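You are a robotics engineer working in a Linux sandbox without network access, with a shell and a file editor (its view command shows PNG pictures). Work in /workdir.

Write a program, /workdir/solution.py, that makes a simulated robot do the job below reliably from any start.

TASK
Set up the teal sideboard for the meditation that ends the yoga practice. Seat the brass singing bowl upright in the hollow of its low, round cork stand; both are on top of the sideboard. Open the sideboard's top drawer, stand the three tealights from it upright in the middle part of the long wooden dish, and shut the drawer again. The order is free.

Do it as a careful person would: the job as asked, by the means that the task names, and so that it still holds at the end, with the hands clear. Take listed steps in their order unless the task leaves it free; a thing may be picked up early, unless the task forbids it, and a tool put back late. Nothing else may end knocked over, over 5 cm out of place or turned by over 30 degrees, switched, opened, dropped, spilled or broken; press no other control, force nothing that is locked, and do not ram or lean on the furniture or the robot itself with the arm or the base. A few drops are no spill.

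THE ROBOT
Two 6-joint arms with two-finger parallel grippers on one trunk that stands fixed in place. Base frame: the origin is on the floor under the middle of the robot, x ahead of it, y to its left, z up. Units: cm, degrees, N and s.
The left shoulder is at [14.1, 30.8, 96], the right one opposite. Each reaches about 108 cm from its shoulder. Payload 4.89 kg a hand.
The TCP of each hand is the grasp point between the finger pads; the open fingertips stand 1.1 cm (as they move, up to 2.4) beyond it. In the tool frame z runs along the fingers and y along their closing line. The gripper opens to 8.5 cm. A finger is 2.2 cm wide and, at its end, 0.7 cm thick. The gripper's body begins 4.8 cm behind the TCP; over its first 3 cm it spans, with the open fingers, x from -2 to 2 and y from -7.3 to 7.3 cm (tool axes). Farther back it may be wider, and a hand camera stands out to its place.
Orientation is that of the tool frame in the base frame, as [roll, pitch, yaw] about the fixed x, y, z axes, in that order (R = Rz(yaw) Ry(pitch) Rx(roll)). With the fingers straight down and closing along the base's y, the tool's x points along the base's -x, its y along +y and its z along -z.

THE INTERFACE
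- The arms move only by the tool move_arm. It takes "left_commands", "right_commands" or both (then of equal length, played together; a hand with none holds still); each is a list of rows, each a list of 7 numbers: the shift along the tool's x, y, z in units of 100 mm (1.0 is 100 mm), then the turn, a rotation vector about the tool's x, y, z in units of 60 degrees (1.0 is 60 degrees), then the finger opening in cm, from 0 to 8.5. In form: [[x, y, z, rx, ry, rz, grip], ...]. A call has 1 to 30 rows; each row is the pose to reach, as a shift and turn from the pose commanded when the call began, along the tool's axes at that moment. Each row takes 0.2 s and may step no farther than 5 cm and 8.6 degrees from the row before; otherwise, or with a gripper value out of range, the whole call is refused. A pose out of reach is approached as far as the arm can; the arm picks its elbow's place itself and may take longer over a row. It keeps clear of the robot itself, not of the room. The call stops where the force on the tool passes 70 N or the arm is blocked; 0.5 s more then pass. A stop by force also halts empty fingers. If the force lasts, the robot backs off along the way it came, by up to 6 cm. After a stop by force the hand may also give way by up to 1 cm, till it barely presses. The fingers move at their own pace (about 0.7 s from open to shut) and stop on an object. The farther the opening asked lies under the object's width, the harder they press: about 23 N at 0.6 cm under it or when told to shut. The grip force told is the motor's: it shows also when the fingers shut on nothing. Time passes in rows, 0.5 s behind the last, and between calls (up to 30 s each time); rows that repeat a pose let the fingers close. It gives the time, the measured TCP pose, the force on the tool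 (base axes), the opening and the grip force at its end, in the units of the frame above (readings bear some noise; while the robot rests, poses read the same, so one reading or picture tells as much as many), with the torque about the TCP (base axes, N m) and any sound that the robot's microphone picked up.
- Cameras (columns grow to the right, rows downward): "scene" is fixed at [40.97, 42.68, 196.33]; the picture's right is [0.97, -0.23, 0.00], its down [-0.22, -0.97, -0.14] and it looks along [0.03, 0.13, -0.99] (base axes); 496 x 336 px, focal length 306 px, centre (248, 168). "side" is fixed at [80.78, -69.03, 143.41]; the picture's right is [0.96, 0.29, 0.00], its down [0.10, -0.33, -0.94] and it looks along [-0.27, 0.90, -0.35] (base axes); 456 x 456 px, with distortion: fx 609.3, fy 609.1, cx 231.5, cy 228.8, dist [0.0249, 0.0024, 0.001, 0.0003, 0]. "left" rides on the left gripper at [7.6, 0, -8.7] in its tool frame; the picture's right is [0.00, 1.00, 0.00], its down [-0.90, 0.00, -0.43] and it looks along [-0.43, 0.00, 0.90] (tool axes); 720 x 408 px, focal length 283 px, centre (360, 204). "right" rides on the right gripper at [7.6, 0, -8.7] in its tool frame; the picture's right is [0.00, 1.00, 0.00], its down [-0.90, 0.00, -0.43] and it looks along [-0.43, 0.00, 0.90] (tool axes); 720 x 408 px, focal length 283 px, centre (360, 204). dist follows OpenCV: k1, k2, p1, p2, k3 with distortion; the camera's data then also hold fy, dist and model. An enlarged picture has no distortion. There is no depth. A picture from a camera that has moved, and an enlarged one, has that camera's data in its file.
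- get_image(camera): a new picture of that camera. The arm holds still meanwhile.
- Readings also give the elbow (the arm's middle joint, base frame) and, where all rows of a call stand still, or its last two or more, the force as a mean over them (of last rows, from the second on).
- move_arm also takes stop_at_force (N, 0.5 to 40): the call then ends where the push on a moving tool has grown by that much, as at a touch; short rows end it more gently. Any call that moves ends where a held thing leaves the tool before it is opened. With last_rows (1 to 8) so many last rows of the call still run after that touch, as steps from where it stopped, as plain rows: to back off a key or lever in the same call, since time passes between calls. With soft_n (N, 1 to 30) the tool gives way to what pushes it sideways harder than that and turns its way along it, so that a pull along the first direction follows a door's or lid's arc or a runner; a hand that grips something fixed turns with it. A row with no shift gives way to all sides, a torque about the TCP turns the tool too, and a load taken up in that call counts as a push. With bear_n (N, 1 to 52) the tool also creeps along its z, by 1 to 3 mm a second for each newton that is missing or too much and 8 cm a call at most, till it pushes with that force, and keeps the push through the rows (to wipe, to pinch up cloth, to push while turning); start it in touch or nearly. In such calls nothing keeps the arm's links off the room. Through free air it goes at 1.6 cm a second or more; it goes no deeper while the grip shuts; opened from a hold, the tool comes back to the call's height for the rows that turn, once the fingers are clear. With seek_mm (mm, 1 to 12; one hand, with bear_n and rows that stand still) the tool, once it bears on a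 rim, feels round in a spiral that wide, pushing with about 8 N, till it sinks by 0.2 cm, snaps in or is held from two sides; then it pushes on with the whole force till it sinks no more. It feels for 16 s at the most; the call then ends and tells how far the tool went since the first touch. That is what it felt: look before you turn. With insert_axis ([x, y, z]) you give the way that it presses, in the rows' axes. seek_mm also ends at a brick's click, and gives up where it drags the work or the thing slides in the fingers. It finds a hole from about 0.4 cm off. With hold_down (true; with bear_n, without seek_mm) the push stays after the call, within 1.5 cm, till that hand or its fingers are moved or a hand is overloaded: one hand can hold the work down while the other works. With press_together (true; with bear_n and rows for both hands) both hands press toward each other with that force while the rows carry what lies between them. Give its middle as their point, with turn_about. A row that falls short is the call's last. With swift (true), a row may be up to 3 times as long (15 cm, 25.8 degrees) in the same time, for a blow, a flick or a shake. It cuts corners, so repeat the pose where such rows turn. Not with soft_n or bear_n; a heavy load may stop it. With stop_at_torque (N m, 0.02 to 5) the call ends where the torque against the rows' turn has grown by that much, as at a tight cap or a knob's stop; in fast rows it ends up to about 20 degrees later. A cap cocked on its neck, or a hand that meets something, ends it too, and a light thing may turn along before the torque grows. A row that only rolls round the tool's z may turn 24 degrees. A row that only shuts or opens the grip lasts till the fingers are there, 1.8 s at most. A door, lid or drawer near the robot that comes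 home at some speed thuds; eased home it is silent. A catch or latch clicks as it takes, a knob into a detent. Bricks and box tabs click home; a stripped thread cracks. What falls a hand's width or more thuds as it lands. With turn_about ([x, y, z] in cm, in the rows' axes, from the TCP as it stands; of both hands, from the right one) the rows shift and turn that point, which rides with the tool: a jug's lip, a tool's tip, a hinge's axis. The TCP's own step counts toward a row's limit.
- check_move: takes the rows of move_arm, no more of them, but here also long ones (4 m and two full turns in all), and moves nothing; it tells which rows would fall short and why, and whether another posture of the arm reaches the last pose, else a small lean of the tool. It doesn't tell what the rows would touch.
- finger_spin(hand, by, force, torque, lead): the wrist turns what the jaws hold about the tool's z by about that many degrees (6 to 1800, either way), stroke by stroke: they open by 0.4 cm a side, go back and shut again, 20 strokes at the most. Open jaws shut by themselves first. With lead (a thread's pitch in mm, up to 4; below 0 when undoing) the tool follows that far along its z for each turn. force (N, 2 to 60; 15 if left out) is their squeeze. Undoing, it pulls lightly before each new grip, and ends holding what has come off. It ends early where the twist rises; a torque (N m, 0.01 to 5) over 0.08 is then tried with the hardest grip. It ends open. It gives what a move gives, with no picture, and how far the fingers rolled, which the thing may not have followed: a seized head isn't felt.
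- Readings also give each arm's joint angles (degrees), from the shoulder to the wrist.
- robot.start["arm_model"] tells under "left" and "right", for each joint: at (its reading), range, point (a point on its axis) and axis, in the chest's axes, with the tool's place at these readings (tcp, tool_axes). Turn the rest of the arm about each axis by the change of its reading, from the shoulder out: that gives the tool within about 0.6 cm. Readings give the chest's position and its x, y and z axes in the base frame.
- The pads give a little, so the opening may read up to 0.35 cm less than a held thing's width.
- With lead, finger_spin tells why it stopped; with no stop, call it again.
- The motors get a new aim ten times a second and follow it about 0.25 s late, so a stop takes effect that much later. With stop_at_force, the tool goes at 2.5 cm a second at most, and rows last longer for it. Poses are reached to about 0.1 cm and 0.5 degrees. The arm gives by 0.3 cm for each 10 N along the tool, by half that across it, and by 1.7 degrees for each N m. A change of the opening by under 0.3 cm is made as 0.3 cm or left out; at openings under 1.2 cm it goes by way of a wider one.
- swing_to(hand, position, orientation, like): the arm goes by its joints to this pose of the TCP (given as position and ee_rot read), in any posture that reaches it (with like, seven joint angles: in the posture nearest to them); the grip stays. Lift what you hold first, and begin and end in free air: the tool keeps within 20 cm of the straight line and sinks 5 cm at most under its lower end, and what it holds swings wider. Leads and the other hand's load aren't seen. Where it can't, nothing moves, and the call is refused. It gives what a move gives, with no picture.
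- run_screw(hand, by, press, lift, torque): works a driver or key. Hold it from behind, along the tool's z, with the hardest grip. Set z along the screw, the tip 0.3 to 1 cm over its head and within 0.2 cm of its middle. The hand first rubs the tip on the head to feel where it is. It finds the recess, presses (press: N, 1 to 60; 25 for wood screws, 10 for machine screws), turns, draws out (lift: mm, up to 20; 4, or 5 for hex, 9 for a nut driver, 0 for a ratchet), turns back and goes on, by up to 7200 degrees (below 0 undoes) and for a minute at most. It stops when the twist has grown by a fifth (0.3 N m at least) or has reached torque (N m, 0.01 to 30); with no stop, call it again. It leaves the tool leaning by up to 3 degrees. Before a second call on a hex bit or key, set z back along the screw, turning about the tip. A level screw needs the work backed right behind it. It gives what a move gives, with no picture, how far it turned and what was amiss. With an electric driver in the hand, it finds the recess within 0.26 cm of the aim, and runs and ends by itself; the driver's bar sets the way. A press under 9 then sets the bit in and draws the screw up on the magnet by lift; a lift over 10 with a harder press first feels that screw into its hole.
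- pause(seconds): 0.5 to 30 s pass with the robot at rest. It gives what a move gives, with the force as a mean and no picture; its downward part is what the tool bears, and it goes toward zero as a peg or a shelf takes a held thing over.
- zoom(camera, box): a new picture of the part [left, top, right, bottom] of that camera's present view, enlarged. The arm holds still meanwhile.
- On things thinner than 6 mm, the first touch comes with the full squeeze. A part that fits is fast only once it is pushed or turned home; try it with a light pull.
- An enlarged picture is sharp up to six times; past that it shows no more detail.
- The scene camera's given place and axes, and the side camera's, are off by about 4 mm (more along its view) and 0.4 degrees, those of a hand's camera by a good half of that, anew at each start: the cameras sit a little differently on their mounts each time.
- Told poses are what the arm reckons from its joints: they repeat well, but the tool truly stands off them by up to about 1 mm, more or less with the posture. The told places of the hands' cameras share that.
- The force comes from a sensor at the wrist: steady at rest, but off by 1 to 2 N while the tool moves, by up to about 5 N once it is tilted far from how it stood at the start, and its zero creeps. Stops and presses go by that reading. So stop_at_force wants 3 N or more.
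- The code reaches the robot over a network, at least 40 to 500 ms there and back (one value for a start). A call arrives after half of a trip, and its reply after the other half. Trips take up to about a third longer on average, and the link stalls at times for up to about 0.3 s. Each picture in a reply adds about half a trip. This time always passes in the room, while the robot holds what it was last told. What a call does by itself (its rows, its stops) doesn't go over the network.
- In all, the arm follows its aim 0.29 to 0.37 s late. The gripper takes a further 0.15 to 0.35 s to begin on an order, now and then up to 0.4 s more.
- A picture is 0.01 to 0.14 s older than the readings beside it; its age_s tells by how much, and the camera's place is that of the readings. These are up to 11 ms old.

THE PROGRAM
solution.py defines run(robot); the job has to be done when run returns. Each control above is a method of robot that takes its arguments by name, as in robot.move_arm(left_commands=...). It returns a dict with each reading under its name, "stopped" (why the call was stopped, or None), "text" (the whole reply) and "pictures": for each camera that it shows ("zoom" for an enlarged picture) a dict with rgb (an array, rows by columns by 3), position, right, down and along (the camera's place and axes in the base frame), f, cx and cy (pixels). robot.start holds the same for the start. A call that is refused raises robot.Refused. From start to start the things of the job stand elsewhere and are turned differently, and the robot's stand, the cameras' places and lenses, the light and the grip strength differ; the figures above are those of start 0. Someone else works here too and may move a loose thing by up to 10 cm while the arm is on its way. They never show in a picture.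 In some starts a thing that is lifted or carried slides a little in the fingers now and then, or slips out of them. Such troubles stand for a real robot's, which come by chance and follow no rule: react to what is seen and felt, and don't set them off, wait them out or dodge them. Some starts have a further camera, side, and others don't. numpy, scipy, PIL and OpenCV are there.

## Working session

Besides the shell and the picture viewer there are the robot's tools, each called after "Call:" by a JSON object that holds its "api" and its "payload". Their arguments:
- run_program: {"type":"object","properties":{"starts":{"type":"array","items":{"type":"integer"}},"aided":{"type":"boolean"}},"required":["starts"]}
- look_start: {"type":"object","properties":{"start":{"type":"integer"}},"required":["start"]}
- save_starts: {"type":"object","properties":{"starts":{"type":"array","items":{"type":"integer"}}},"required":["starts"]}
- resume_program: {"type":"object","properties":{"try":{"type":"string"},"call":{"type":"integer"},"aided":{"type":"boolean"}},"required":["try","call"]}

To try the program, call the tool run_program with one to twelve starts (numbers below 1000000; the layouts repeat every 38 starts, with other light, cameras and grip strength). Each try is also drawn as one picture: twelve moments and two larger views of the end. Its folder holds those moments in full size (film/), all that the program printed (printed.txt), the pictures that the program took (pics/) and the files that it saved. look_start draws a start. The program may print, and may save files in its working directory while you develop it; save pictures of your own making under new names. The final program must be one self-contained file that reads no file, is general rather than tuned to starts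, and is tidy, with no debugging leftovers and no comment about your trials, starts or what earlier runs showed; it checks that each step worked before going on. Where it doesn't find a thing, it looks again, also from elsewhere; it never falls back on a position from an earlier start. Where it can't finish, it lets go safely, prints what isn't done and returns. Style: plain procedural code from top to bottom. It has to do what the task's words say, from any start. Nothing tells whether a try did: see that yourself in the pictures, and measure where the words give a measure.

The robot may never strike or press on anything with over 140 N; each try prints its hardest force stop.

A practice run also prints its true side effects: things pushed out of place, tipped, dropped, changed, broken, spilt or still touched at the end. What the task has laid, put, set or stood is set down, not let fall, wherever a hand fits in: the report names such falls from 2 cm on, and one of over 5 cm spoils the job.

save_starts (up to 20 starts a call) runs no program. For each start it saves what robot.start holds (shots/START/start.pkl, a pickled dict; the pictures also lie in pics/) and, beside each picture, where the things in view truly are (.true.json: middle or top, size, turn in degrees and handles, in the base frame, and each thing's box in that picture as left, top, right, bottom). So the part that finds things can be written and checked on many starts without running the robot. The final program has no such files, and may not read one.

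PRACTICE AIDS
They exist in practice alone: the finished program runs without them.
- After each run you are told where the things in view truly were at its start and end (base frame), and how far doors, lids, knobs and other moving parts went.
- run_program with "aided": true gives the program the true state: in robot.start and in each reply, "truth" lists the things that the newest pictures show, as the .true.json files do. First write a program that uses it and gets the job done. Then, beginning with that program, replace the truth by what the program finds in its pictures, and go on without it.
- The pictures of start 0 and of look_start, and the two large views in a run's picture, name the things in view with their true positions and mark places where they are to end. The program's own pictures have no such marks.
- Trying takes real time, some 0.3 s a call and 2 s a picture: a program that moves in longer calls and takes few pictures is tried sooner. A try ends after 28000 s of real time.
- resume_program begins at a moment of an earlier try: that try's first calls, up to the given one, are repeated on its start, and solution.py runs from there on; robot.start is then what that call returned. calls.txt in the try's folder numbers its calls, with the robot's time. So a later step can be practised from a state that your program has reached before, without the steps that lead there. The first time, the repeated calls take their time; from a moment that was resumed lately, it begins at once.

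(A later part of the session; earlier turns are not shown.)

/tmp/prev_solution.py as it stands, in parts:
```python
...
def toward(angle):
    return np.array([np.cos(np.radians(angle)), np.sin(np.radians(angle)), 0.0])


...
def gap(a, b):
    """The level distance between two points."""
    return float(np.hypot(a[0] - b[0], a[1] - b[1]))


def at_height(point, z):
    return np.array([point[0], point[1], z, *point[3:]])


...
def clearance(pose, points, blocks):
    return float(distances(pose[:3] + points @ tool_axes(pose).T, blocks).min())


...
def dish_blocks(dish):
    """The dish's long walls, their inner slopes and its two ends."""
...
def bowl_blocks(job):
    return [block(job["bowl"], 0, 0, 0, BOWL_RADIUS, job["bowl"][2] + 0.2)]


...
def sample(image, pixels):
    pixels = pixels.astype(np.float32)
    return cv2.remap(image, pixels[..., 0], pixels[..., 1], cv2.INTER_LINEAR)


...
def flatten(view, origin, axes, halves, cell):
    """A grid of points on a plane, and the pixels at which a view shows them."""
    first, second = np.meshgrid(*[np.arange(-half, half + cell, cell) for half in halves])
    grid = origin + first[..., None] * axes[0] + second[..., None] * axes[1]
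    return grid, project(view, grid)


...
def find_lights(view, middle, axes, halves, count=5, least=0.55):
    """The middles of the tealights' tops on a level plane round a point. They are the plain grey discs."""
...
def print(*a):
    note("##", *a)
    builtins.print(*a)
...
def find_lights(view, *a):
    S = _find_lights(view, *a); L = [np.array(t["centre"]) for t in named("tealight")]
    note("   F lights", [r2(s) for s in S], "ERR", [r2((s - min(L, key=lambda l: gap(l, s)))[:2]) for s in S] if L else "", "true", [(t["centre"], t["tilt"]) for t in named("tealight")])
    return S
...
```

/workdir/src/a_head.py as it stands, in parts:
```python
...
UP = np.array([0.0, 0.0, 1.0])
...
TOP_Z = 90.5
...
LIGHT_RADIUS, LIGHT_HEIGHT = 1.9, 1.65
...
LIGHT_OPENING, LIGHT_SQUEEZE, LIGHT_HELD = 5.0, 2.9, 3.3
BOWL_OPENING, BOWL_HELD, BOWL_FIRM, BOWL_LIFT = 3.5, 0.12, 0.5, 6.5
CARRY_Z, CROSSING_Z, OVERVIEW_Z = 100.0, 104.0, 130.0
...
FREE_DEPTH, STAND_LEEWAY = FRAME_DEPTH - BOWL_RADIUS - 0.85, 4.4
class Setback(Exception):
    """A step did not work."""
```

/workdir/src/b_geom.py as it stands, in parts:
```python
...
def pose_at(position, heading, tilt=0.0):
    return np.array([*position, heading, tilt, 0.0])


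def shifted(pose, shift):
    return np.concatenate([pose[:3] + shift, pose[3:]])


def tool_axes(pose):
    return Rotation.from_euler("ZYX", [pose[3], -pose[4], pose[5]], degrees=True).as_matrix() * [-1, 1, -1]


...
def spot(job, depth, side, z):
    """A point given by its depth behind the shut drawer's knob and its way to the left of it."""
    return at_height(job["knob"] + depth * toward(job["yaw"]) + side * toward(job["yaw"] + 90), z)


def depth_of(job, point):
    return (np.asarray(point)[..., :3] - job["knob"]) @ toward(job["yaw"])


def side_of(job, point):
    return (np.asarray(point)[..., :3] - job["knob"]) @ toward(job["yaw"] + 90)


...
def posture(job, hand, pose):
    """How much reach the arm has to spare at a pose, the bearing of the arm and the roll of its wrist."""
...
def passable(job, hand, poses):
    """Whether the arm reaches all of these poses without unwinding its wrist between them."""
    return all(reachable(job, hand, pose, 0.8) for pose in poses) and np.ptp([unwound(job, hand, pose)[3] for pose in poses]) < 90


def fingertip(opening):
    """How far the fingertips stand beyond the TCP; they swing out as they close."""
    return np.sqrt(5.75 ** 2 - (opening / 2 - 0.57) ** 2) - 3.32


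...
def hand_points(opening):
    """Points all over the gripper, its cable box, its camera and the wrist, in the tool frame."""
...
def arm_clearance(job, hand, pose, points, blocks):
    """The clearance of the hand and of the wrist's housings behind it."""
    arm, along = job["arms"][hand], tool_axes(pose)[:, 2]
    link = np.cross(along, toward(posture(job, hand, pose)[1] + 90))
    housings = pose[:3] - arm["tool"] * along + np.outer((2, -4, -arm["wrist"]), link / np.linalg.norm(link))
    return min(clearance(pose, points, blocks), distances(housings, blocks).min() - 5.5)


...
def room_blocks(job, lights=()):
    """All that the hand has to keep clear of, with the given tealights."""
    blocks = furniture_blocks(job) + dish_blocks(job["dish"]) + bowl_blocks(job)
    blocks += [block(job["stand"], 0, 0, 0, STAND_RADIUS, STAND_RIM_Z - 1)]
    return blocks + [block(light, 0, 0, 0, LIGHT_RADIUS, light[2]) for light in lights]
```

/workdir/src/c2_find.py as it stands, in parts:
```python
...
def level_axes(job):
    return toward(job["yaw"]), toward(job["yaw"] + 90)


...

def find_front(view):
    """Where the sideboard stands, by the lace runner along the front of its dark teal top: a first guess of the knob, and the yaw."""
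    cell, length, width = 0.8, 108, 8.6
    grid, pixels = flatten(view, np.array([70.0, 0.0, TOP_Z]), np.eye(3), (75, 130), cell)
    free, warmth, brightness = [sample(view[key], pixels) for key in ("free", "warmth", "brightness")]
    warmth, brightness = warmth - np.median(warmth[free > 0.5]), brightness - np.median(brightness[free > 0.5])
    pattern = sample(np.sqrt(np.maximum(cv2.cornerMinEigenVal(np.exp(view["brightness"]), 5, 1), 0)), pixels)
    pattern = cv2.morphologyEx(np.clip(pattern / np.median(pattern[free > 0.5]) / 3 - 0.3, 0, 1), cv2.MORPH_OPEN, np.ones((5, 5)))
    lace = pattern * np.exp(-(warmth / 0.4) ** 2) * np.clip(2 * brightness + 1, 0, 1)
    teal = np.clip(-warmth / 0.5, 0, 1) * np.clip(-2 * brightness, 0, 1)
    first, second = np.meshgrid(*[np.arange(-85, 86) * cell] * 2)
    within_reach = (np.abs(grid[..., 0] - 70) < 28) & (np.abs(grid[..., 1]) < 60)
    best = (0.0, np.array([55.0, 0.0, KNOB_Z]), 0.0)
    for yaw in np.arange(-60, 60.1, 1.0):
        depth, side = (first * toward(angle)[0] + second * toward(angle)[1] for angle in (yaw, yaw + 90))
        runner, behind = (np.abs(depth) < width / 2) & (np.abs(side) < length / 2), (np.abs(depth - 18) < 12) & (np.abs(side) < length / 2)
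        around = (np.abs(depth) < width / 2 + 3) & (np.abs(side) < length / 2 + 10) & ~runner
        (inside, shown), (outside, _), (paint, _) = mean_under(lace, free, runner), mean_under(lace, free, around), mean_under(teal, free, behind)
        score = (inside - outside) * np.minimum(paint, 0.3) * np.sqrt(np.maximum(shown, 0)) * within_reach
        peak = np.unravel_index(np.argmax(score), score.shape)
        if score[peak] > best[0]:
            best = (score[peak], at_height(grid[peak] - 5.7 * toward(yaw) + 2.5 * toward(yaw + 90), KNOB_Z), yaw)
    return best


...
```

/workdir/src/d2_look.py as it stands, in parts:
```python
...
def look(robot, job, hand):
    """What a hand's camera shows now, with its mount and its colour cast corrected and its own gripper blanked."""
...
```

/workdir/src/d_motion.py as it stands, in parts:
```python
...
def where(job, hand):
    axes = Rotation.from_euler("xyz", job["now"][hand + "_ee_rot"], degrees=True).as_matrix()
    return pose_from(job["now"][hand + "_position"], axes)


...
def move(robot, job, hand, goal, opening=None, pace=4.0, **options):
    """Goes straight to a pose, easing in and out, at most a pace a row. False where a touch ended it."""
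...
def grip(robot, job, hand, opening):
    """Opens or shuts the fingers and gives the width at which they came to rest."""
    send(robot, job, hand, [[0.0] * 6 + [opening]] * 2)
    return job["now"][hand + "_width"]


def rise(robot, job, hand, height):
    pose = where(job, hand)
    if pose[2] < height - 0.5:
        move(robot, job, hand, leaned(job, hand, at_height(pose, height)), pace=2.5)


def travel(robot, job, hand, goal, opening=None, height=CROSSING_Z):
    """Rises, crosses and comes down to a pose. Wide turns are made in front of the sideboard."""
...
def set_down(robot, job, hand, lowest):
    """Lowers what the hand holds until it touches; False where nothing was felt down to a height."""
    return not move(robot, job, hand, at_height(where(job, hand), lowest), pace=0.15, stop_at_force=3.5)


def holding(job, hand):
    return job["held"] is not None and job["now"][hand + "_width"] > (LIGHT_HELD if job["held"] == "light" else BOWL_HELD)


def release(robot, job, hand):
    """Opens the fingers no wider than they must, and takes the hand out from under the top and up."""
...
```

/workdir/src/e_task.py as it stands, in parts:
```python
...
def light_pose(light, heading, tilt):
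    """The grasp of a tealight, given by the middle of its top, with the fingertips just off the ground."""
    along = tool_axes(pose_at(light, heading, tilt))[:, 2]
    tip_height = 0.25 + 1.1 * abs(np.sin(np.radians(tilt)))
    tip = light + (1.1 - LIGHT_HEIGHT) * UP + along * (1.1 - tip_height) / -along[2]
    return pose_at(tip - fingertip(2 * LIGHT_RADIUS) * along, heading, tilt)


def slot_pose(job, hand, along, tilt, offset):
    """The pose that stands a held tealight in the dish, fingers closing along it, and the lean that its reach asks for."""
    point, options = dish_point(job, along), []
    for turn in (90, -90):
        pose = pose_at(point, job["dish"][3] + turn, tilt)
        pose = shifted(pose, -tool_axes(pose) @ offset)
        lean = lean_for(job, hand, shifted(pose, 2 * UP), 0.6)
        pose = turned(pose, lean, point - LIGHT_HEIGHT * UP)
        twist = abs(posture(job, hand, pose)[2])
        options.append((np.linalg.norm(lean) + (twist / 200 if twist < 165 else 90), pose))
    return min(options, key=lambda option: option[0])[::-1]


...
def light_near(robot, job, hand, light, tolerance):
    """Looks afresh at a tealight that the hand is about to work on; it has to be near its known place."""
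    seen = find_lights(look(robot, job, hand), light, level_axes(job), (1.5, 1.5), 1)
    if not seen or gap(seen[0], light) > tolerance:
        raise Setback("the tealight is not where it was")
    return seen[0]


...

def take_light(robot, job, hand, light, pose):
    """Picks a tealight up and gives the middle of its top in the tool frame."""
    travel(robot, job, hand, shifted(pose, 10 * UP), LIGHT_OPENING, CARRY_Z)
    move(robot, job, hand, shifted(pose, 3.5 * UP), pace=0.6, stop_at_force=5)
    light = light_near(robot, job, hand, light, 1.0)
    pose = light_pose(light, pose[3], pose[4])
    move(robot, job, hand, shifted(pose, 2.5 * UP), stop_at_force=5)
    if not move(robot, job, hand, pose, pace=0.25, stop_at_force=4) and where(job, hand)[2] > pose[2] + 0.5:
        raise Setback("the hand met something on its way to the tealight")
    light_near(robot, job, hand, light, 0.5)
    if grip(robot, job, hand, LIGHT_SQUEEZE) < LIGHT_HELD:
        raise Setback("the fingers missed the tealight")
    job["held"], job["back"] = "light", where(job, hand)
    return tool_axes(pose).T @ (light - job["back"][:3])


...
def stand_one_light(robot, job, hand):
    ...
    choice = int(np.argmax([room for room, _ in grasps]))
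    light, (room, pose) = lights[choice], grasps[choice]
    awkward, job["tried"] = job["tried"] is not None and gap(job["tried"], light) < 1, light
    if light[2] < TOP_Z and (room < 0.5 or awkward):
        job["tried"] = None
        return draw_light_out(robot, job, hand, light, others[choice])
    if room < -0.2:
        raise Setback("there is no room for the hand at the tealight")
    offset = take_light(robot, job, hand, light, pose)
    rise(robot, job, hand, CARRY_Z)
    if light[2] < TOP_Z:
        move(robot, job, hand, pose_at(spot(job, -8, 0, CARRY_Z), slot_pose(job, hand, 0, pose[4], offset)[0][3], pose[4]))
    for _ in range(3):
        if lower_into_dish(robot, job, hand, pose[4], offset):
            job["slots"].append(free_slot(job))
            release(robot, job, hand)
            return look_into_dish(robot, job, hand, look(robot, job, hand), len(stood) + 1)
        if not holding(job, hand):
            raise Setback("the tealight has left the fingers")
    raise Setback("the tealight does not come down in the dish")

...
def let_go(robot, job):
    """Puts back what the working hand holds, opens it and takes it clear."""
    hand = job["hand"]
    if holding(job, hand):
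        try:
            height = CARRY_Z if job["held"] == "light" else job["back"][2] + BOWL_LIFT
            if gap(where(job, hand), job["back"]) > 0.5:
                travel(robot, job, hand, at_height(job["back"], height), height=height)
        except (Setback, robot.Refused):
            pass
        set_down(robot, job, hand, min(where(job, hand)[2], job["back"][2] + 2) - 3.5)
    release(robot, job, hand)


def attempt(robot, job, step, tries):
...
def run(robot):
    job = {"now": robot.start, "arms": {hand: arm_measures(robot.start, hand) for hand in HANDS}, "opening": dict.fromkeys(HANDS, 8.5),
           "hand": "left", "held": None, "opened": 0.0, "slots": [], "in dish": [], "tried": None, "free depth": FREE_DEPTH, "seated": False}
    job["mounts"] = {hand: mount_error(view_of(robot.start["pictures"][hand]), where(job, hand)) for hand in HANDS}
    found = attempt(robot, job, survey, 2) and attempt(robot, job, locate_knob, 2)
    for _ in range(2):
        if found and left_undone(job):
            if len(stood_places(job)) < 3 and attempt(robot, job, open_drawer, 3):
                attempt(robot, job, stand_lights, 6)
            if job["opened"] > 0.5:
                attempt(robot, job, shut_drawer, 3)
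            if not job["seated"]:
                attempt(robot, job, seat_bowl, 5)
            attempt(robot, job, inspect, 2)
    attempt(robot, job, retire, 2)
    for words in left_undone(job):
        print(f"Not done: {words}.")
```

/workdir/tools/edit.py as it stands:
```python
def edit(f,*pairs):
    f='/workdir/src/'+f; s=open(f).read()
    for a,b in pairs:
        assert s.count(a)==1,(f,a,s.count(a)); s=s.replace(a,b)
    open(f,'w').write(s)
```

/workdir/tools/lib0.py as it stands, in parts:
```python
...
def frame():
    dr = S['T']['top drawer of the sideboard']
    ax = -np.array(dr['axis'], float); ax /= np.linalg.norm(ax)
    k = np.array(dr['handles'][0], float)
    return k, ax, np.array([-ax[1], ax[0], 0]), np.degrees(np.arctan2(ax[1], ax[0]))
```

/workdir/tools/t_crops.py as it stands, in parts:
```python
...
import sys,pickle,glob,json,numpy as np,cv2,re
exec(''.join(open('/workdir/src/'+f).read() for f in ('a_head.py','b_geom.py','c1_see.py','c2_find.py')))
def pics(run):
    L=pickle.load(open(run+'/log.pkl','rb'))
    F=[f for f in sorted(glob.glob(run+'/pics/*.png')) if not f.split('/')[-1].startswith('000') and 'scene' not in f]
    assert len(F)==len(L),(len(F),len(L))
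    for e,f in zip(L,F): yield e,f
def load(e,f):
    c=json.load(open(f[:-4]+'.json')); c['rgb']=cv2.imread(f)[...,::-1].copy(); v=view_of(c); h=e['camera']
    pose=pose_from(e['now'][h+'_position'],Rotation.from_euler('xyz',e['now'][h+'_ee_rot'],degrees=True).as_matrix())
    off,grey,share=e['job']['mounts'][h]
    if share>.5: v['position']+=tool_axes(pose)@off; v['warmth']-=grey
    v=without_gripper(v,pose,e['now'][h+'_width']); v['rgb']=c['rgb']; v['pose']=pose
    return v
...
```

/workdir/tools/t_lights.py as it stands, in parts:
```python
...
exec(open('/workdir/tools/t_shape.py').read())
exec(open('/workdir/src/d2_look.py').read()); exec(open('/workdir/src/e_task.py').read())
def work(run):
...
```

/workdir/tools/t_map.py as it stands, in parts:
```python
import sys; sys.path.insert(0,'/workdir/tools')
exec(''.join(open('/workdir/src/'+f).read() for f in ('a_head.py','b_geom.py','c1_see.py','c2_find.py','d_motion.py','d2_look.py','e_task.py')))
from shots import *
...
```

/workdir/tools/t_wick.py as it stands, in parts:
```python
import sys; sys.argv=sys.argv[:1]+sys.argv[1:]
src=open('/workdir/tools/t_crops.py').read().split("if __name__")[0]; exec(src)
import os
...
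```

View /tmp/crops.png

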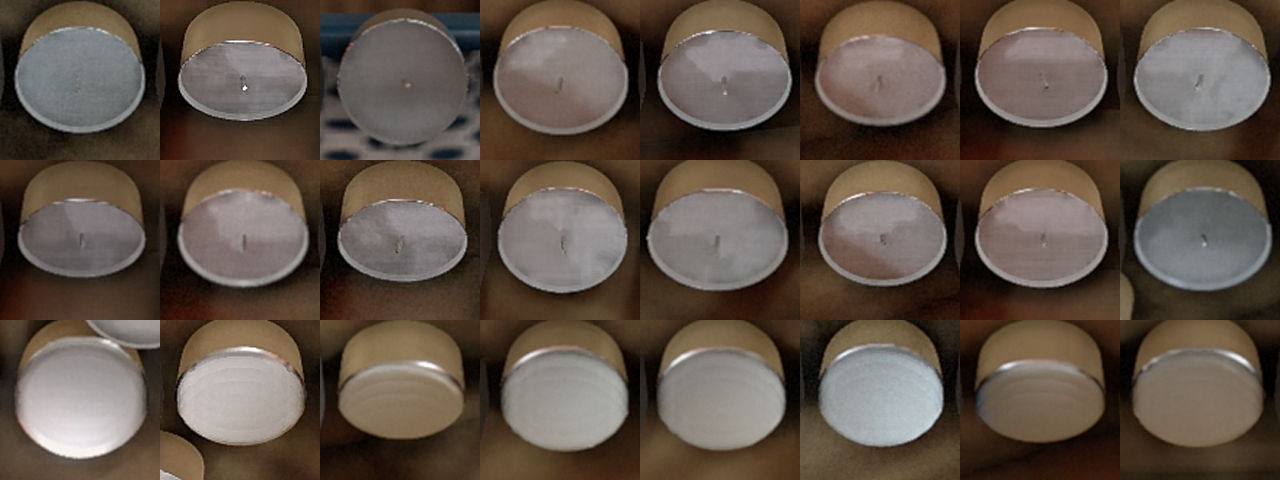

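```bash
cd /workdir && cat > tools/t_wick3.py <<'E'
exec(open('/workdir/tools/t_wick.py').read().split("def one")[0])
def feats(view,light):
    F=[]
    for half in (0.6,0.9):
        _, pixels = flatten(view, light, np.eye(3), (half, half), 0.05)
        b=sample(view["brightness"], pixels); w=sample(view["warmth"], pixels)
        F+=[cv2.morphologyEx(b, cv2.MORPH_BLACKHAT, np.ones((9, 9))).max(), np.abs(b-cv2.blur(b,(7,7))).max(), np.abs(b-cv2.medianBlur(b,5)).max(),
            np.abs(w-cv2.blur(w,(9,9))).max(), np.ptp(b-cv2.blur(b,(9,9))), np.ptp(b-cv2.blur(b,(9,9)))+np.ptp(w-cv2.blur(w,(9,9)))]
    return F
def one(run):
    out=[]
    try: P=list(pics(run))
    except Exception as x: return out
    for e,f in P:
        if not e['tag'].startswith('light_near'): continue
        h=e['camera']; tcp=np.array(e['now'][h+'_position'])
        T=[t for t in e['truth'] if t['name']=='tealight']
        if not T: continue
        t=min(T,key=lambda t:gap(t['centre'],tcp))
        c=np.array(t['centre']); top=at_height(c,c[2]+0.75)
        if tcp[2]-top[2]>2.5: continue
        v=load(e,f)
        s=find_lights(v,top,np.eye(3)[:2],(1.5,1.5),1)
        out.append([round(t['tilt'])]+feats(v,s[0] if s else top))
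    return out
if __name__=='__main__':
    runs=[r for a in sys.argv[1:] for r in sorted(glob.glob(a)) if os.path.exists(r+'/log.pkl')]
    R=np.array(sum(Pool(2).map(one,runs),[]))
    np.set_printoptions(precision=3,suppress=True,linewidth=200)
    U=np.sort(R[R[:,0]<30,1:],axis=0); D=np.sort(R[R[:,0]>150,1:],axis=0)
    print(U[:4]); print(len(D)); print(D[-3:]); print(U[0]/D[-1])
E
python3 tools/t_wick3.py 'runs/01*' 'runs/02*' 'runs/03*' 2>&1 | tail -12; ls runs/033_start307/pics | head -50 | tr '\n' ' '
```

```text
[[0.136 0.077 0.065 0.013 0.148 0.242 0.136 0.077 0.065 0.013 0.148 0.242]
 [0.222 0.168 0.127 0.015 0.276 0.341 0.222 0.168 0.127 0.017 0.283 0.381]
 [0.227 0.171 0.137 0.018 0.279 0.364 0.227 0.171 0.137 0.02  0.301 0.392]
 [0.23  0.182 0.14  0.02  0.318 0.392 0.23  0.182 0.14  0.022 0.318 0.392]]
8
[[0.058 0.028 0.019 0.018 0.07  0.093 0.06  0.04  0.027 0.021 0.072 0.1  ]
 [0.064 0.036 0.019 0.037 0.071 0.141 0.083 0.077 0.029 0.068 0.131 0.243]
 [0.064 0.041 0.021 0.043 0.088 0.153 0.087 0.087 0.051 0.08  0.134 0.259]]
[2.127 1.884 3.122 0.295 1.682 1.58  1.573 0.881 1.271 0.157 1.101 0.934]
000_left.json 000_left.png 000_right.json 000_right.png 000_scene.json 000_scene.png 000_side.json 000_side.png 001_scene.json 001_scene.png 005_left.json 005_left.png 008_left.json 008_left.png 012_left.json 012_left.png 024_left.json 024_left.png 030_right.json 030_right.png 035_right.json 035_right.png 041_right.json 041_right.png 044_right.json 044_right.png 055_right.json 055_right.png 059_right.json 059_right.png 064_right.json 064_right.png 068_right.json 068_right.png 074_right.json 074_right.png 078_right.json 078_right.png 084_right.json 084_right.png 089_right.json 089_right.png 103_right.json 103_right.png 116_right.json 116_right.png 129_right.json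 129_right.png 135_right.json 135_right.png 
```

View /workdir/runs/033_start307/film.png

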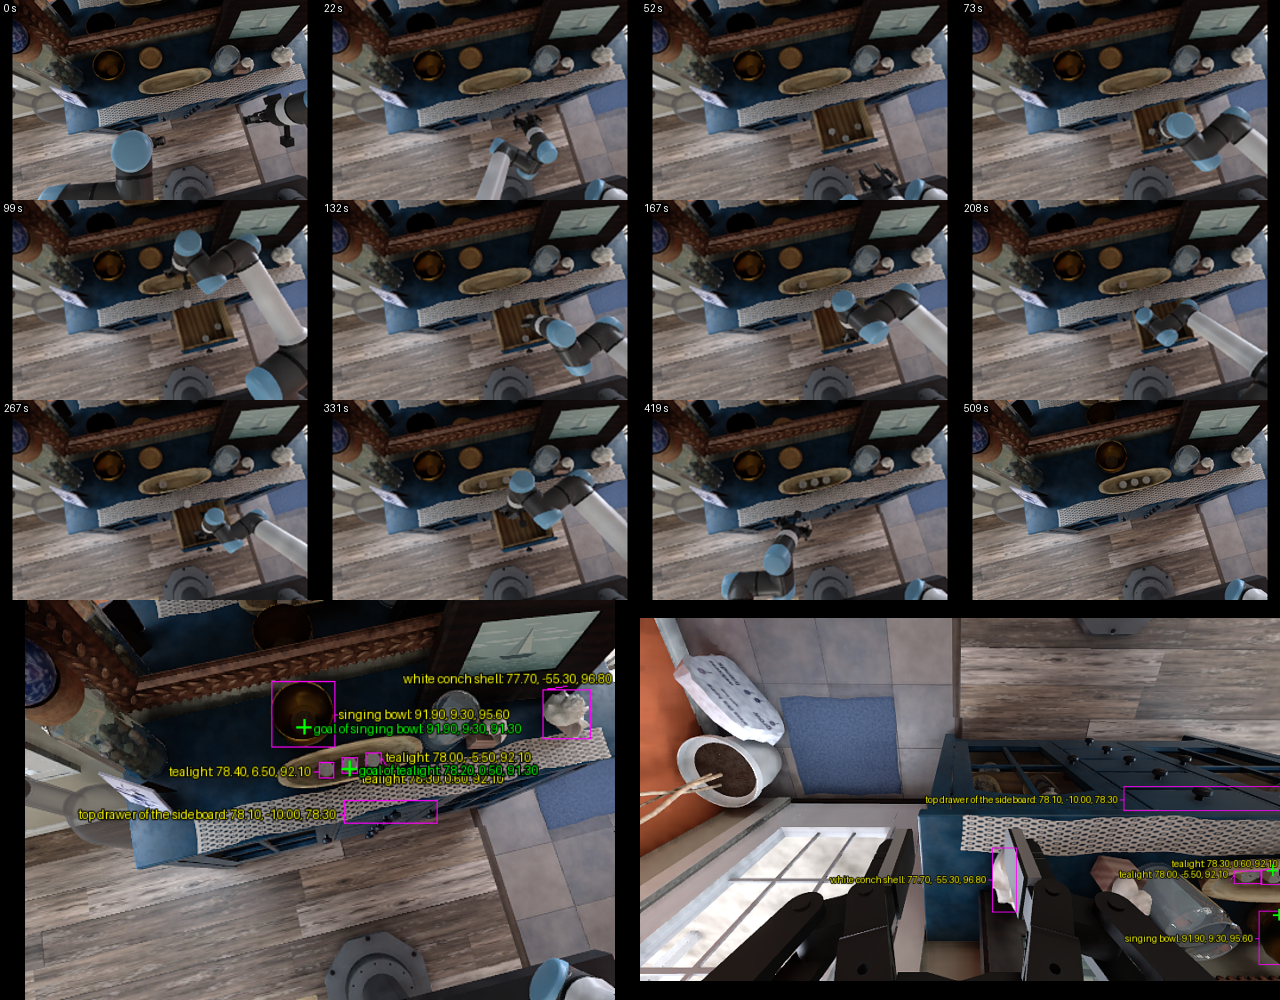

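```bash
cd /workdir && python3 - <<'E'
import sys; sys.path.insert(0,'tools')
from edit import edit
edit('c2_find.py',('''def find_front(view):''','''def shows_wick(view, light):
    """Whether a near view shows a small mark in the middle of a tealight's top. Its underside is smooth."""
    patch = sample(view["brightness"], flatten(view, light, np.eye(3), (0.6, 0.6), 0.05)[1])
    return np.abs(patch - cv2.medianBlur(patch, 5)).max() > 0.045


def find_front(view):'''))
edit('e_task.py',
('''    """Looks afresh at a tealight that the hand is about to work on; it has to be near its known place."""
    seen = find_lights(look(robot, job, hand), light, level_axes(job), (1.5, 1.5), 1)
    if not seen or gap(seen[0], light) > tolerance:
        raise Setback("the tealight is not where it was")
    return seen[0]
''','''    """Looks afresh at a tealight, which has to be near its known place. Gives that place and whether its wick is up."""
    view = look(robot, job, hand)
    seen = find_lights(view, light, level_axes(job), (1.5, 1.5), 1)
    if not seen or gap(seen[0], light) > tolerance:
        raise Setback("the tealight is not where it was")
    return seen[0], shows_wick(view, seen[0])
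'''),
('''def take_light(robot, job, hand, light, pose):
    """Picks a tealight up and gives the middle of its top in the tool frame."""
''','''def pinch_light(robot, job, hand):
    if grip(robot, job, hand, LIGHT_SQUEEZE) < LIGHT_HELD:
        raise Setback("the fingers missed the tealight")
    job["held"], job["back"] = "light", where(job, hand)


def take_light(robot, job, hand, light, pose):
    """Picks a tealight up. Gives the middle of its top in the tool frame, and whether a fall has left it upside down."""
'''),
('''    light = light_near(robot, job, hand, light, 1.0)
''','''    light, _ = light_near(robot, job, hand, light, 1.0)
'''),
('''    light_near(robot, job, hand, light, 0.5)
    if grip(robot, job, hand, LIGHT_SQUEEZE) < LIGHT_HELD:
        raise Setback("the fingers missed the tealight")
    job["held"], job["back"] = "light", where(job, hand)
    return tool_axes(pose).T @ (light - job["back"][:3])
''','''    _, wick = light_near(robot, job, hand, light, 0.5)
    pinch_light(robot, job, hand)
    offset = tool_axes(pose).T @ (light - job["back"][:3])
    rise(robot, job, hand, CARRY_Z)
    return offset, job["dropped"] and not wick


def holding_pose(point, heading, tilt, offset):
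    """The pose that has a point of the tool frame at a given place."""
    pose = pose_at(point, heading, tilt)
    return shifted(pose, -tool_axes(pose) @ offset)


def turning_place(job, hand):
    """A place on the front of the top, and a heading, at which the hand has room to lean both ways."""
    points, blocks = hand_points(LIGHT_OPENING), room_blocks(job)
    for side, depth, turn in product((10, 5, 15, 20), (4.5, 3.0), (90, -90, 75, -75, 105, -105)):
        light, heading = spot(job, depth, side, TOP_Z + LIGHT_HEIGHT), job["yaw"] + turn
        poses = [light_pose(light, heading, tilt) for tilt in QUARTER_TURN]
        if passable(job, hand, poses) and all(arm_clearance(job, hand, pose, points, blocks) > 0.9 for pose in poses):
            return light, heading
    raise Setback("there is no room to turn the tealight over")


def lay_light(robot, job, hand, pose):
    """Sets the held tealight down at a pose and lifts the open fingers off it."""
    job["back"] = pose
    move(robot, job, hand, shifted(pose, 1.5 * UP), pace=1.0, stop_at_force=5)
    if not set_down(robot, job, hand, pose[2] - 0.7) or not holding(job, hand):
        raise Setback("the tealight does not come down on the top")
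    grip(robot, job, hand, LIGHT_OPENING)
    job["held"] = None
    move(robot, job, hand, shifted(pose, 4 * UP), pace=1.0)


def turn_light_over(robot, job, hand, tilt, offset):
    """Turns the held tealight over on the top, first onto its rim and then onto its base. Gives its place and a grasp of it."""
    light, heading = turning_place(job, hand)
    travel(robot, job, hand, shifted(holding_pose(light, heading, tilt, offset), 4 * UP), height=CARRY_Z)
    lay_light(robot, job, hand, holding_pose(light, heading, tilt, offset))
    flat, on_rim = (at_height(light, TOP_Z + height) for height in (LIGHT_HEIGHT / 2, LIGHT_RADIUS))
    for middles, aside in (((flat, on_rim), -0.63), ((on_rim, flat), 0.63)):
        offset = np.array([aside, 0, fingertip(2 * LIGHT_RADIUS) - 0.42])
        before, after = (holding_pose(middle, heading, lean, offset) for middle, lean in zip(middles, QUARTER_TURN))
        move(robot, job, hand, shifted(before, 4 * UP))
        move(robot, job, hand, before, pace=0.4, stop_at_force=4)
        pinch_light(robot, job, hand)
        for pose in (before, after):
            move(robot, job, hand, shifted(pose, 3 * UP))
        lay_light(robot, job, hand, after)
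    return light, light_pose(light, heading, tilt)
'''),
('''        pose = pose_at(point, job["dish"][3] + turn, tilt)
        pose = shifted(pose, -tool_axes(pose) @ offset)
''','''        pose = holding_pose(point, job["dish"][3] + turn, tilt, offset)
'''),
('''    offset = take_light(robot, job, hand, light, pose)
    rise(robot, job, hand, CARRY_Z)
    if light[2] < TOP_Z:
        move(robot, job, hand, pose_at(spot(job, -8, 0, CARRY_Z), slot_pose(job, hand, 0, pose[4], offset)[0][3], pose[4]))
''','''    offset, toppled = take_light(robot, job, hand, light, pose)
    if light[2] < TOP_Z:
        move(robot, job, hand, pose_at(spot(job, -8, 0, CARRY_Z), slot_pose(job, hand, 0, pose[4], offset)[0][3], pose[4]))
    if toppled:
        offset, toppled = take_light(robot, job, hand, *turn_light_over(robot, job, hand, pose[4], offset))
    if toppled:
        raise Setback("the tealight is still upside down")
'''),
('''        set_down(robot, job, hand, min(where(job, hand)[2], job["back"][2] + 2) - 3.5)
    release(robot, job, hand)
''','''        set_down(robot, job, hand, min(where(job, hand)[2], job["back"][2] + 2) - 3.5)
    job["dropped"] = job["dropped"] or (job["held"] == "light" and not holding(job, hand))
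    release(robot, job, hand)
'''),
('''           "hand": "left", "held": None, "opened": 0.0, "slots": [], "in dish": [], "tried": None, "free depth": FREE_DEPTH, "seated": False}
''','''           "hand": "left", "held": None, "dropped": False, "opened": 0.0, "slots": [], "in dish": [], "tried": None,
           "free depth": FREE_DEPTH, "seated": False}
'''))
edit('a_head.py',('''BOWL_OPENING, BOWL_HELD''','''QUARTER_TURN = (-50, 40)
BOWL_OPENING, BOWL_HELD'''))
# move holding_pose next to light_pose
s=open('src/e_task.py').read()
blk='''def holding_pose(point, heading, tilt, offset):
    """The pose that has a point of the tool frame at a given place."""
    pose = pose_at(point, heading, tilt)
    return shifted(pose, -tool_axes(pose) @ offset)


'''
s=s.replace(blk,'').replace('def slot_pose(',blk+'def slot_pose(')
open('src/e_task.py','w').write(s)
E
cat > tools/t_turn.py <<'E'
import pickle,glob,os,numpy as np
exec(''.join(open('/workdir/src/'+f).read() for f in ('a_head.py','b_geom.py','c1_see.py','c2_find.py','d_motion.py','d2_look.py','e_task.py')))
seen={}
for run in sorted(glob.glob('runs/0[123]*')):
    if not os.path.exists(run+'/log.pkl'): continue
    L=[e for e in pickle.load(open(run+'/log.pkl','rb')) if e['tag'].startswith('light_near')]
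    if L: seen[int(run.split('start')[1])%38]=L[0]
for k,e in sorted(seen.items()):
    job=e['job']; h=e['camera']
    try:
        light,heading=turning_place(job,h)
        print(k,h,round(depth_of(job,light),1),round(side_of(job,light),1),round(heading-job['yaw']),[np.round(posture(job,h,light_pose(light,heading,t))).tolist() for t in (-50,0,40)],'dish',round(depth_of(job,job['dish']),1),round(side_of(job,job['dish']),1))
    except Setback as x: print(k,h,x)
E
python3 tools/t_turn.py
```

```text
0 left there is no room to turn the tealight over
1 right there is no room to turn the tealight over
2 right there is no room to turn the tealight over
3 right there is no room to turn the tealight over
4 right there is no room to turn the tealight over
5 right there is no room to turn the tealight over
6 right there is no room to turn the tealight over
7 right there is no room to turn the tealight over
8 right there is no room to turn the tealight over
9 right there is no room to turn the tealight over
10 right there is no room to turn the tealight over
11 right there is no room to turn the tealight over
12 right there is no room to turn the tealight over
13 right there is no room to turn the tealight over
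14 right there is no room to turn the tealight over
15 right there is no room to turn the tealight over
16 right there is no room to turn the tealight over
17 right there is no room to turn the tealight over
18 right there is no room to turn the tealight over
19 right there is no room to turn the tealight over
20 right there is no room to turn the tealight over
21 right there is no room to turn the tealight over
22 right there is no room to turn the tealight over
23 right there is no room to turn the tealight over
24 right there is no room to turn the tealight over
25 right there is no room to turn the tealight over
26 right there is no room to turn the tealight over
27 right there is no room to turn the tealight over
28 right there is no room to turn the tealight over
29 right there is no room to turn the tealight over
30 right there is no room to turn the tealight over
31 left there is no room to turn the tealight over
32 right there is no room to turn the tealight over
33 right there is no room to turn the tealight over
34 right there is no room to turn the tealight over
35 right there is no room to turn the tealight over
36 right there is no room to turn the tealight over
37 right there is no room to turn the tealight over
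```

```bash
cd /workdir && cat >> tools/t_turn.py <<'E'
points=hand_points(LIGHT_OPENING)
for k in (0,1,2,5):
    e=seen[k]; job=e['job']; h=e['camera']; blocks=room_blocks(job)
    print(k,'dish',round(depth_of(job,job['dish']),1),round(side_of(job,job['dish']),1),round(job['dish'][3]-job['yaw']))
    for depth,turn in product((3.0,4.5,6),(90,-90)):
        light=spot(job,depth,10,TOP_Z+LIGHT_HEIGHT); poses=[light_pose(light,job['yaw']+turn,t) for t in QUARTER_TURN]
        print('  ',depth,turn,passable(job,h,poses),[[round(clearance(p,points,[b]),1) for b in blocks] for p in poses][0],[round(arm_clearance(job,h,p,points,blocks),1) for p in poses],[np.round(posture(job,h,p)).tolist() for p in poses])
E
python3 tools/t_turn.py | tail -28 | cut -c1-250
```

```text
0 dish 14.0 10.6 -90
   3.0 90 True [1.4, 0.4, 26.4, 18.6, 19.1, 17.5, 24.0, 7.3, 0.2, 1.7, 4.6, 7.6, 7.7, 11.8, 9.7, 17.7] [0.2, 0.2] [[51.0, 50.0, 82.0], [27.0, 7.0, 136.0]]
   3.0 -90 True [1.4, 0.4, 26.4, 18.6, 19.1, 17.5, 15.1, 8.0, 0.2, 1.7, 12.8, 7.6, 7.8, 3.8, 25.7, 21.7] [0.2, 0.2] [[24.0, 4.0, -37.0], [49.0, 45.0, -90.0]]
   4.5 90 True [1.4, 0.6, 24.9, 19.9, 20.3, 17.5, 24.0, 7.3, -0.4, 1.2, 4.0, 6.1, 6.3, 11.1, 8.6, 16.3] [-0.4, -0.4] [[50.0, 50.0, 83.0], [26.0, 8.0, 135.0]]
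   4.5 -90 True [1.4, 0.6, 24.9, 19.9, 20.3, 17.5, 15.1, 8.0, -0.4, 1.2, 12.2, 6.1, 6.3, 3.2, 25.2, 20.5] [-0.4, -0.4] [[24.0, 5.0, -38.0], [48.0, 45.0, -90.0]]
   6 90 True [1.4, 1.7, 23.4, 21.3, 21.6, 17.5, 24.0, 7.3, -0.4, 0.2, 2.8, 4.6, 4.9, 10.6, 7.6, 14.9] [-0.4, -0.4] [[48.0, 50.0, 83.0], [26.0, 8.0, 134.0]]
   6 -90 True [1.4, 1.7, 23.4, 21.3, 21.6, 17.5, 15.1, 8.0, -0.4, 0.2, 11.7, 4.6, 5.0, 2.7, 24.6, 19.2] [-0.4, -0.4] [[23.0, 6.0, -38.0], [47.0, 45.0, -90.0]]
1 dish 14.0 10.3 -90
   3.0 90 True [1.4, 0.4, 26.4, 18.5, 19.0, 17.5, 24.0, 7.3, 0.1, 1.7, 4.3, 7.5, 7.7, 12.1, 9.5, 15.6] [0.1, 0.1] [[9.0, 36.0, 42.0], [31.0, 7.0, 81.0]]
   3.0 -90 True [1.4, 0.4, 26.4, 18.5, 19.0, 17.5, 15.1, 8.0, 0.1, 1.7, 12.5, 7.6, 7.7, 4.0, 25.6, 20.6] [0.1, 0.1] [[33.0, 3.0, -95.0], [11.0, 34.0, -131.0]]
   4.5 90 True [1.4, 0.6, 24.9, 19.9, 20.3, 17.5, 24.0, 7.3, -0.4, 1.2, 3.7, 6.0, 6.2, 11.4, 8.4, 14.3] [-0.4, -0.4] [[8.0, 35.0, 42.0], [30.0, 7.0, 81.0]]
   4.5 -90 True [1.4, 0.6, 24.9, 19.9, 20.3, 17.5, 15.1, 8.0, -0.4, 1.2, 11.9, 6.1, 6.3, 3.4, 25.0, 19.4] [-0.4, -0.4] [[32.0, 3.0, -95.0], [10.0, 33.0, -131.0]]
   6 90 True [1.4, 1.7, 23.4, 21.3, 21.6, 17.5, 24.0, 7.3, -0.5, 0.1, 2.6, 4.5, 4.9, 10.8, 7.5, 13.0] [-0.5, -0.5] [[7.0, 35.0, 43.0], [29.0, 6.0, 82.0]]
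   6 -90 True [1.4, 1.7, 23.4, 21.3, 21.6, 17.5, 15.1, 8.0, -0.5, 0.1, 11.4, 4.6, 4.9, 2.7, 24.5, 18.1] [-0.5, -0.5] [[30.0, 3.0, -95.0], [9.0, 33.0, -130.0]]
2 dish 13.9 10.5 -90
   3.0 90 True [1.4, 0.4, 26.4, 18.6, 19.1, 17.5, 24.0, 7.3, 0.0, 1.7, 4.4, 7.5, 7.6, 11.9, 13.4, 17.6] [0.0, 0.1] [[1.0, 37.0, 41.0], [25.0, 11.0, 76.0]]
   3.0 -90 True [1.4, 0.4, 26.4, 18.6, 19.1, 17.5, 15.1, 8.0, 0.1, 1.7, 12.7, 7.5, 7.7, 3.8, 28.9, 22.1] [0.1, 0.1] [[27.0, 8.0, -102.0], [4.0, 35.0, -132.0]]
   4.5 90 False [1.4, 0.6, 24.9, 19.9, 20.3, 17.5, 24.0, 7.3, -0.5, 1.2, 3.9, 6.0, 6.2, 11.2, 12.4, 16.2] [-0.5, -0.4] [[0.0, 36.0, 41.0], [24.0, 10.0, 77.0]]
   4.5 -90 True [1.4, 0.6, 24.9, 19.9, 20.3, 17.5, 15.1, 8.0, -0.4, 1.2, 12.1, 6.0, 6.3, 3.2, 28.2, 20.9] [-0.4, -0.4] [[25.0, 7.0, -101.0], [3.0, 34.0, -132.0]]
   6 90 False [1.4, 1.7, 23.4, 21.3, 21.6, 17.5, 24.0, 7.3, -0.5, 0.1, 2.6, 4.5, 4.8, 10.6, 11.3, 14.9] [-0.5, -0.5] [[-1.0, 36.0, 42.0], [22.0, 10.0, 77.0]]
   6 -90 True [1.4, 1.7, 23.4, 21.3, 21.6, 17.5, 15.1, 8.0, -0.5, 0.1, 11.5, 4.6, 4.9, 2.7, 27.5, 19.6] [-0.5, -0.5] [[24.0, 7.0, -101.0], [2.0, 34.0, -131.0]]
5 dish 13.7 10.5 -90
   3.0 90 True [1.4, 0.4, 26.4, 18.7, 19.2, 17.5, 24.0, 7.3, -0.1, 1.5, 4.4, 7.3, 7.5, 11.8, 15.4, 15.0] [-0.1, -0.1] [[1.0, 37.0, 41.0], [25.0, 11.0, 76.0]]
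   3.0 -90 True [1.4, 0.4, 26.4, 18.7, 19.2, 17.5, 15.1, 8.0, -0.1, 1.5, 12.6, 7.3, 7.5, 3.7, 29.7, 19.8] [-0.1, -0.1] [[27.0, 8.0, -102.0], [4.0, 35.0, -132.0]]
   4.5 90 False [1.4, 0.6, 24.9, 20.0, 20.4, 17.5, 24.0, 7.3, -0.5, 1.2, 3.8, 5.8, 6.1, 11.1, 14.2, 13.7] [-0.5, -0.5] [[0.0, 36.0, 41.0], [24.0, 10.0, 77.0]]
   4.5 -90 True [1.4, 0.6, 24.9, 20.0, 20.4, 17.5, 15.1, 8.0, -0.5, 1.2, 12.0, 5.8, 6.0, 3.2, 28.9, 18.5] [-0.5, -0.5] [[25.0, 8.0, -102.0], [3.0, 34.0, -132.0]]
   6 90 False [1.4, 1.7, 23.4, 21.4, 21.7, 17.5, 24.0, 7.3, -0.5, -0.1, 2.5, 4.3, 4.7, 10.6, 13.0, 12.3] [-0.5, -0.5] [[-1.0, 36.0, 42.0], [22.0, 10.0, 77.0]]
   6 -90 True [1.4, 1.7, 23.4, 21.4, 21.7, 17.5, 15.1, 8.0, -0.5, -0.1, 11.5, 4.3, 4.7, 2.4, 28.1, 17.2] [-0.5, -0.5] [[24.0, 7.0, -101.0], [2.0, 34.0, -131.0]]
```

```bash
cd /workdir && python3 - <<'E'
import sys; sys.path.insert(0,'tools')
from edit import edit
edit('e_task.py',
('''    """A place on the front of the top, and a heading, at which the hand has room to lean both ways."""
    points, blocks = hand_points(LIGHT_OPENING), room_blocks(job)
    for side, depth, turn in product((10, 5, 15, 20), (4.5, 3.0), (90, -90, 75, -75, 105, -105)):
        light, heading = spot(job, depth, side, TOP_Z + LIGHT_HEIGHT), job["yaw"] + turn
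        poses = [light_pose(light, heading, tilt) for tilt in QUARTER_TURN]
        if passable(job, hand, poses) and all(arm_clearance(job, hand, pose, points, blocks) > 0.9 for pose in poses):
''','''    """A place on the runner past an end of the dish, and a heading, at which the hand has room to lean both ways."""
    points, blocks = hand_points(LIGHT_OPENING), dish_blocks(job["dish"]) + bowl_blocks(job)
    for along, end, turn in product((20, 22, 24, 26), (-1, 1), (90, -90)):
        light, heading = spot(job, 3.2, side_of(job, job["dish"]) + end * along, TOP_Z + LIGHT_HEIGHT), job["yaw"] + turn
        poses = [light_pose(light, heading, tilt) for tilt in QUARTER_TURN]
        if passable(job, hand, poses) and all(clearance(pose, points, blocks) > 1.2 for pose in poses):
'''))
E
sed -i '/^points=hand_points/,$d' tools/t_turn.py; python3 tools/t_turn.py | cut -c1-200
cat > /tmp/flat.py <<'E'
exec(open('/workdir/tools/t_crops.py').read().split("if __name__")[0])
out=[]
for run in ('runs/033_start307','runs/033_start304','runs/033_start311'):
    for e,f in pics(run):
        if e['tag']=='overview/stand_lights':
            v=load(e,f); job=e['job']
            grid,px=flatten(v,spot(job,15,0,TOP_Z),(-toward(job['yaw']+90),-toward(job['yaw'])),(55,22),0.1)
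            im=sample(v['rgb'],px)
            for s in range(-50,51,10): cv2.line(im,(int((55-s)*10),0),(int((55-s)*10),440),(255,255,0),1); cv2.putText(im,str(s),(int((55-s)*10),430),0,0.5,(255,255,0))
            for d in (0,10,20): cv2.line(im,(0,int((37-d)*10)),(1100,int((37-d)*10)),(255,255,0),1)
            out.append(im); break
cv2.imwrite('/tmp/flat.png',(255*(np.vstack(out[:2])/255)**0.7).astype(np.uint8)[...,::-1])
E
python3 /tmp/flat.py
```

```text
0 left 3.2 -11.4 -90 [[6.0, -7.0, -26.0], [24.0, 4.0, -49.0], [39.0, 18.0, -56.0]] dish 14.0 10.6
1 right 3.2 -11.7 -90 [[33.0, -19.0, -62.0], [30.0, 2.0, -92.0], [25.0, 18.0, -113.0]] dish 14.0 10.3
2 right 3.2 -11.5 -90 [[29.0, -12.0, -71.0], [24.0, 7.0, -96.0], [18.0, 21.0, -116.0]] dish 13.9 10.5
3 right 3.2 -9.6 -90 [[30.0, -11.0, -74.0], [24.0, 8.0, -98.0], [17.0, 22.0, -118.0]] dish 14.4 10.4
4 right 3.2 -11.2 -90 [[29.0, -12.0, -71.0], [24.0, 7.0, -97.0], [18.0, 21.0, -116.0]] dish 13.8 10.8
5 right 3.2 -11.5 -90 [[29.0, -12.0, -71.0], [24.0, 7.0, -97.0], [18.0, 21.0, -116.0]] dish 13.7 10.5
6 right 3.2 -11.5 -90 [[34.0, -14.0, -69.0], [29.0, 7.0, -97.0], [22.0, 22.0, -118.0]] dish 13.9 10.5
7 right 3.2 -11.7 -90 [[33.0, -19.0, -62.0], [30.0, 2.0, -92.0], [25.0, 18.0, -113.0]] dish 13.9 10.3
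8 right 3.2 -11.7 -90 [[34.0, -19.0, -62.0], [31.0, 2.0, -92.0], [25.0, 18.0, -113.0]] dish 14.2 10.3
9 right 3.2 -11.5 -90 [[33.0, -19.0, -62.0], [30.0, 2.0, -92.0], [25.0, 18.0, -113.0]] dish 13.9 10.5
10 right 3.2 -11.5 -90 [[24.0, -16.0, -66.0], [21.0, 2.0, -92.0], [16.0, 16.0, -110.0]] dish 14.1 10.5
11 right 3.2 -11.5 -90 [[33.0, -19.0, -62.0], [30.0, 2.0, -92.0], [25.0, 18.0, -113.0]] dish 14.0 10.5
12 right 3.2 -11.6 -90 [[23.0, -16.0, -66.0], [21.0, 2.0, -92.0], [16.0, 16.0, -110.0]] dish 13.7 10.4
13 right 3.2 -12.3 90 [[27.0, 16.0, 66.0], [31.0, -4.0, 94.0], [33.0, -21.0, 116.0]] dish 10.7 13.7
14 right 3.2 -11.6 -90 [[34.0, -14.0, -69.0], [29.0, 7.0, -97.0], [22.0, 22.0, -118.0]] dish 14.0 10.4
15 right 3.2 -11.4 -90 [[28.0, -22.0, -59.0], [27.0, -3.0, -87.0], [23.0, 13.0, -106.0]] dish 13.9 10.6
16 right 3.2 -11.4 -90 [[34.0, -13.0, -70.0], [29.0, 7.0, -97.0], [22.0, 22.0, -118.0]] dish 13.9 10.6
17 right 3.2 -11.2 -90 [[25.0, -11.0, -73.0], [20.0, 6.0, -96.0], [14.0, 20.0, -115.0]] dish 13.9 10.8
18 right 3.2 -12.9 90 [[16.0, 17.0, 65.0], [21.0, 1.0, 89.0], [24.0, -14.0, 108.0]] dish 15.7 7.1
19 right 3.2 -11.6 -90 [[29.0, -13.0, -71.0], [24.0, 6.0, -96.0], [18.0, 21.0, -116.0]] dish 13.9 10.4
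20 right 3.2 -11.4 -90 [[29.0, -17.0, -65.0], [26.0, 2.0, -92.0], [21.0, 17.0, -112.0]] dish 13.9 10.6
21 right 3.2 -9.7 -90 [[29.0, -15.0, -67.0], [25.0, 4.0, -94.0], [20.0, 18.0, -113.0]] dish 12.6 14.3
22 right 3.2 -11.3 -90 [[33.0, -18.0, -63.0], [30.0, 2.0, -92.0], [25.0, 18.0, -113.0]] dish 14.2 10.7
23 right 3.2 -11.6 -90 [[29.0, -13.0, -71.0], [24.0, 6.0, -96.0], [18.0, 20.0, -116.0]] dish 13.8 10.4
24 right 3.2 -11.4 -90 [[34.0, -13.0, -70.0], [29.0, 7.0, -97.0], [22.0, 22.0, -118.0]] dish 14.0 10.6
25 right 3.2 -11.4 -90 [[33.0, -18.0, -63.0], [30.0, 2.0, -92.0], [25.0, 18.0, -113.0]] dish 13.8 10.6
26 right 3.2 -11.6 -90 [[32.0, -24.0, -56.0], [31.0, -3.0, -87.0], [27.0, 13.0, -107.0]] dish 14.1 10.4
27 right 3.2 -11.3 -90 [[29.0, -17.0, -65.0], [26.0, 2.0, -92.0], [21.0, 17.0, -112.0]] dish 13.9 10.7
28 right 3.2 -10.5 -90 [[28.0, -21.0, -60.0], [27.0, -2.0, -88.0], [23.0, 13.0, -107.0]] dish 12.5 13.5
29 right 3.2 -11.5 -90 [[34.0, -14.0, -69.0], [29.0, 7.0, -97.0], [22.0, 22.0, -118.0]] dish 14.0 10.5
30 right 3.2 -11.4 -90 [[24.0, -11.0, -73.0], [20.0, 6.0, -96.0], [14.0, 19.0, -115.0]] dish 14.1 10.6
31 left 3.2 -11.6 -90 [[6.0, -7.0, -26.0], [24.0, 4.0, -48.0], [39.0, 18.0, -56.0]] dish 13.6 10.4
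32 right 3.2 -11.5 -90 [[28.0, -21.0, -59.0], [27.0, -3.0, -87.0], [23.0, 13.0, -106.0]] dish 13.8 10.5
33 right 3.2 -11.2 -90 [[29.0, -12.0, -71.0], [24.0, 7.0, -97.0], [18.0, 21.0, -116.0]] dish 11.2 12.8
34 right 3.2 -11.5 -90 [[23.0, -20.0, -61.0], [22.0, -2.0, -88.0], [19.0, 12.0, -105.0]] dish 14.1 10.5
35 right 3.2 -11.6 90 [[16.0, 23.0, 56.0], [24.0, 6.0, 84.0], [29.0, -9.0, 102.0]] dish 16.9 8.4
36 right 3.2 -11.3 -90 [[32.0, -23.0, -56.0], [31.0, -3.0, -87.0], [27.0, 14.0, -108.0]] dish 14.0 10.7
37 right 3.2 -11.2 -90 [[29.0, -12.0, -71.0], [24.0, 7.0, -97.0], [18.0, 21.0, -116.0]] dish 13.9 10.8
```

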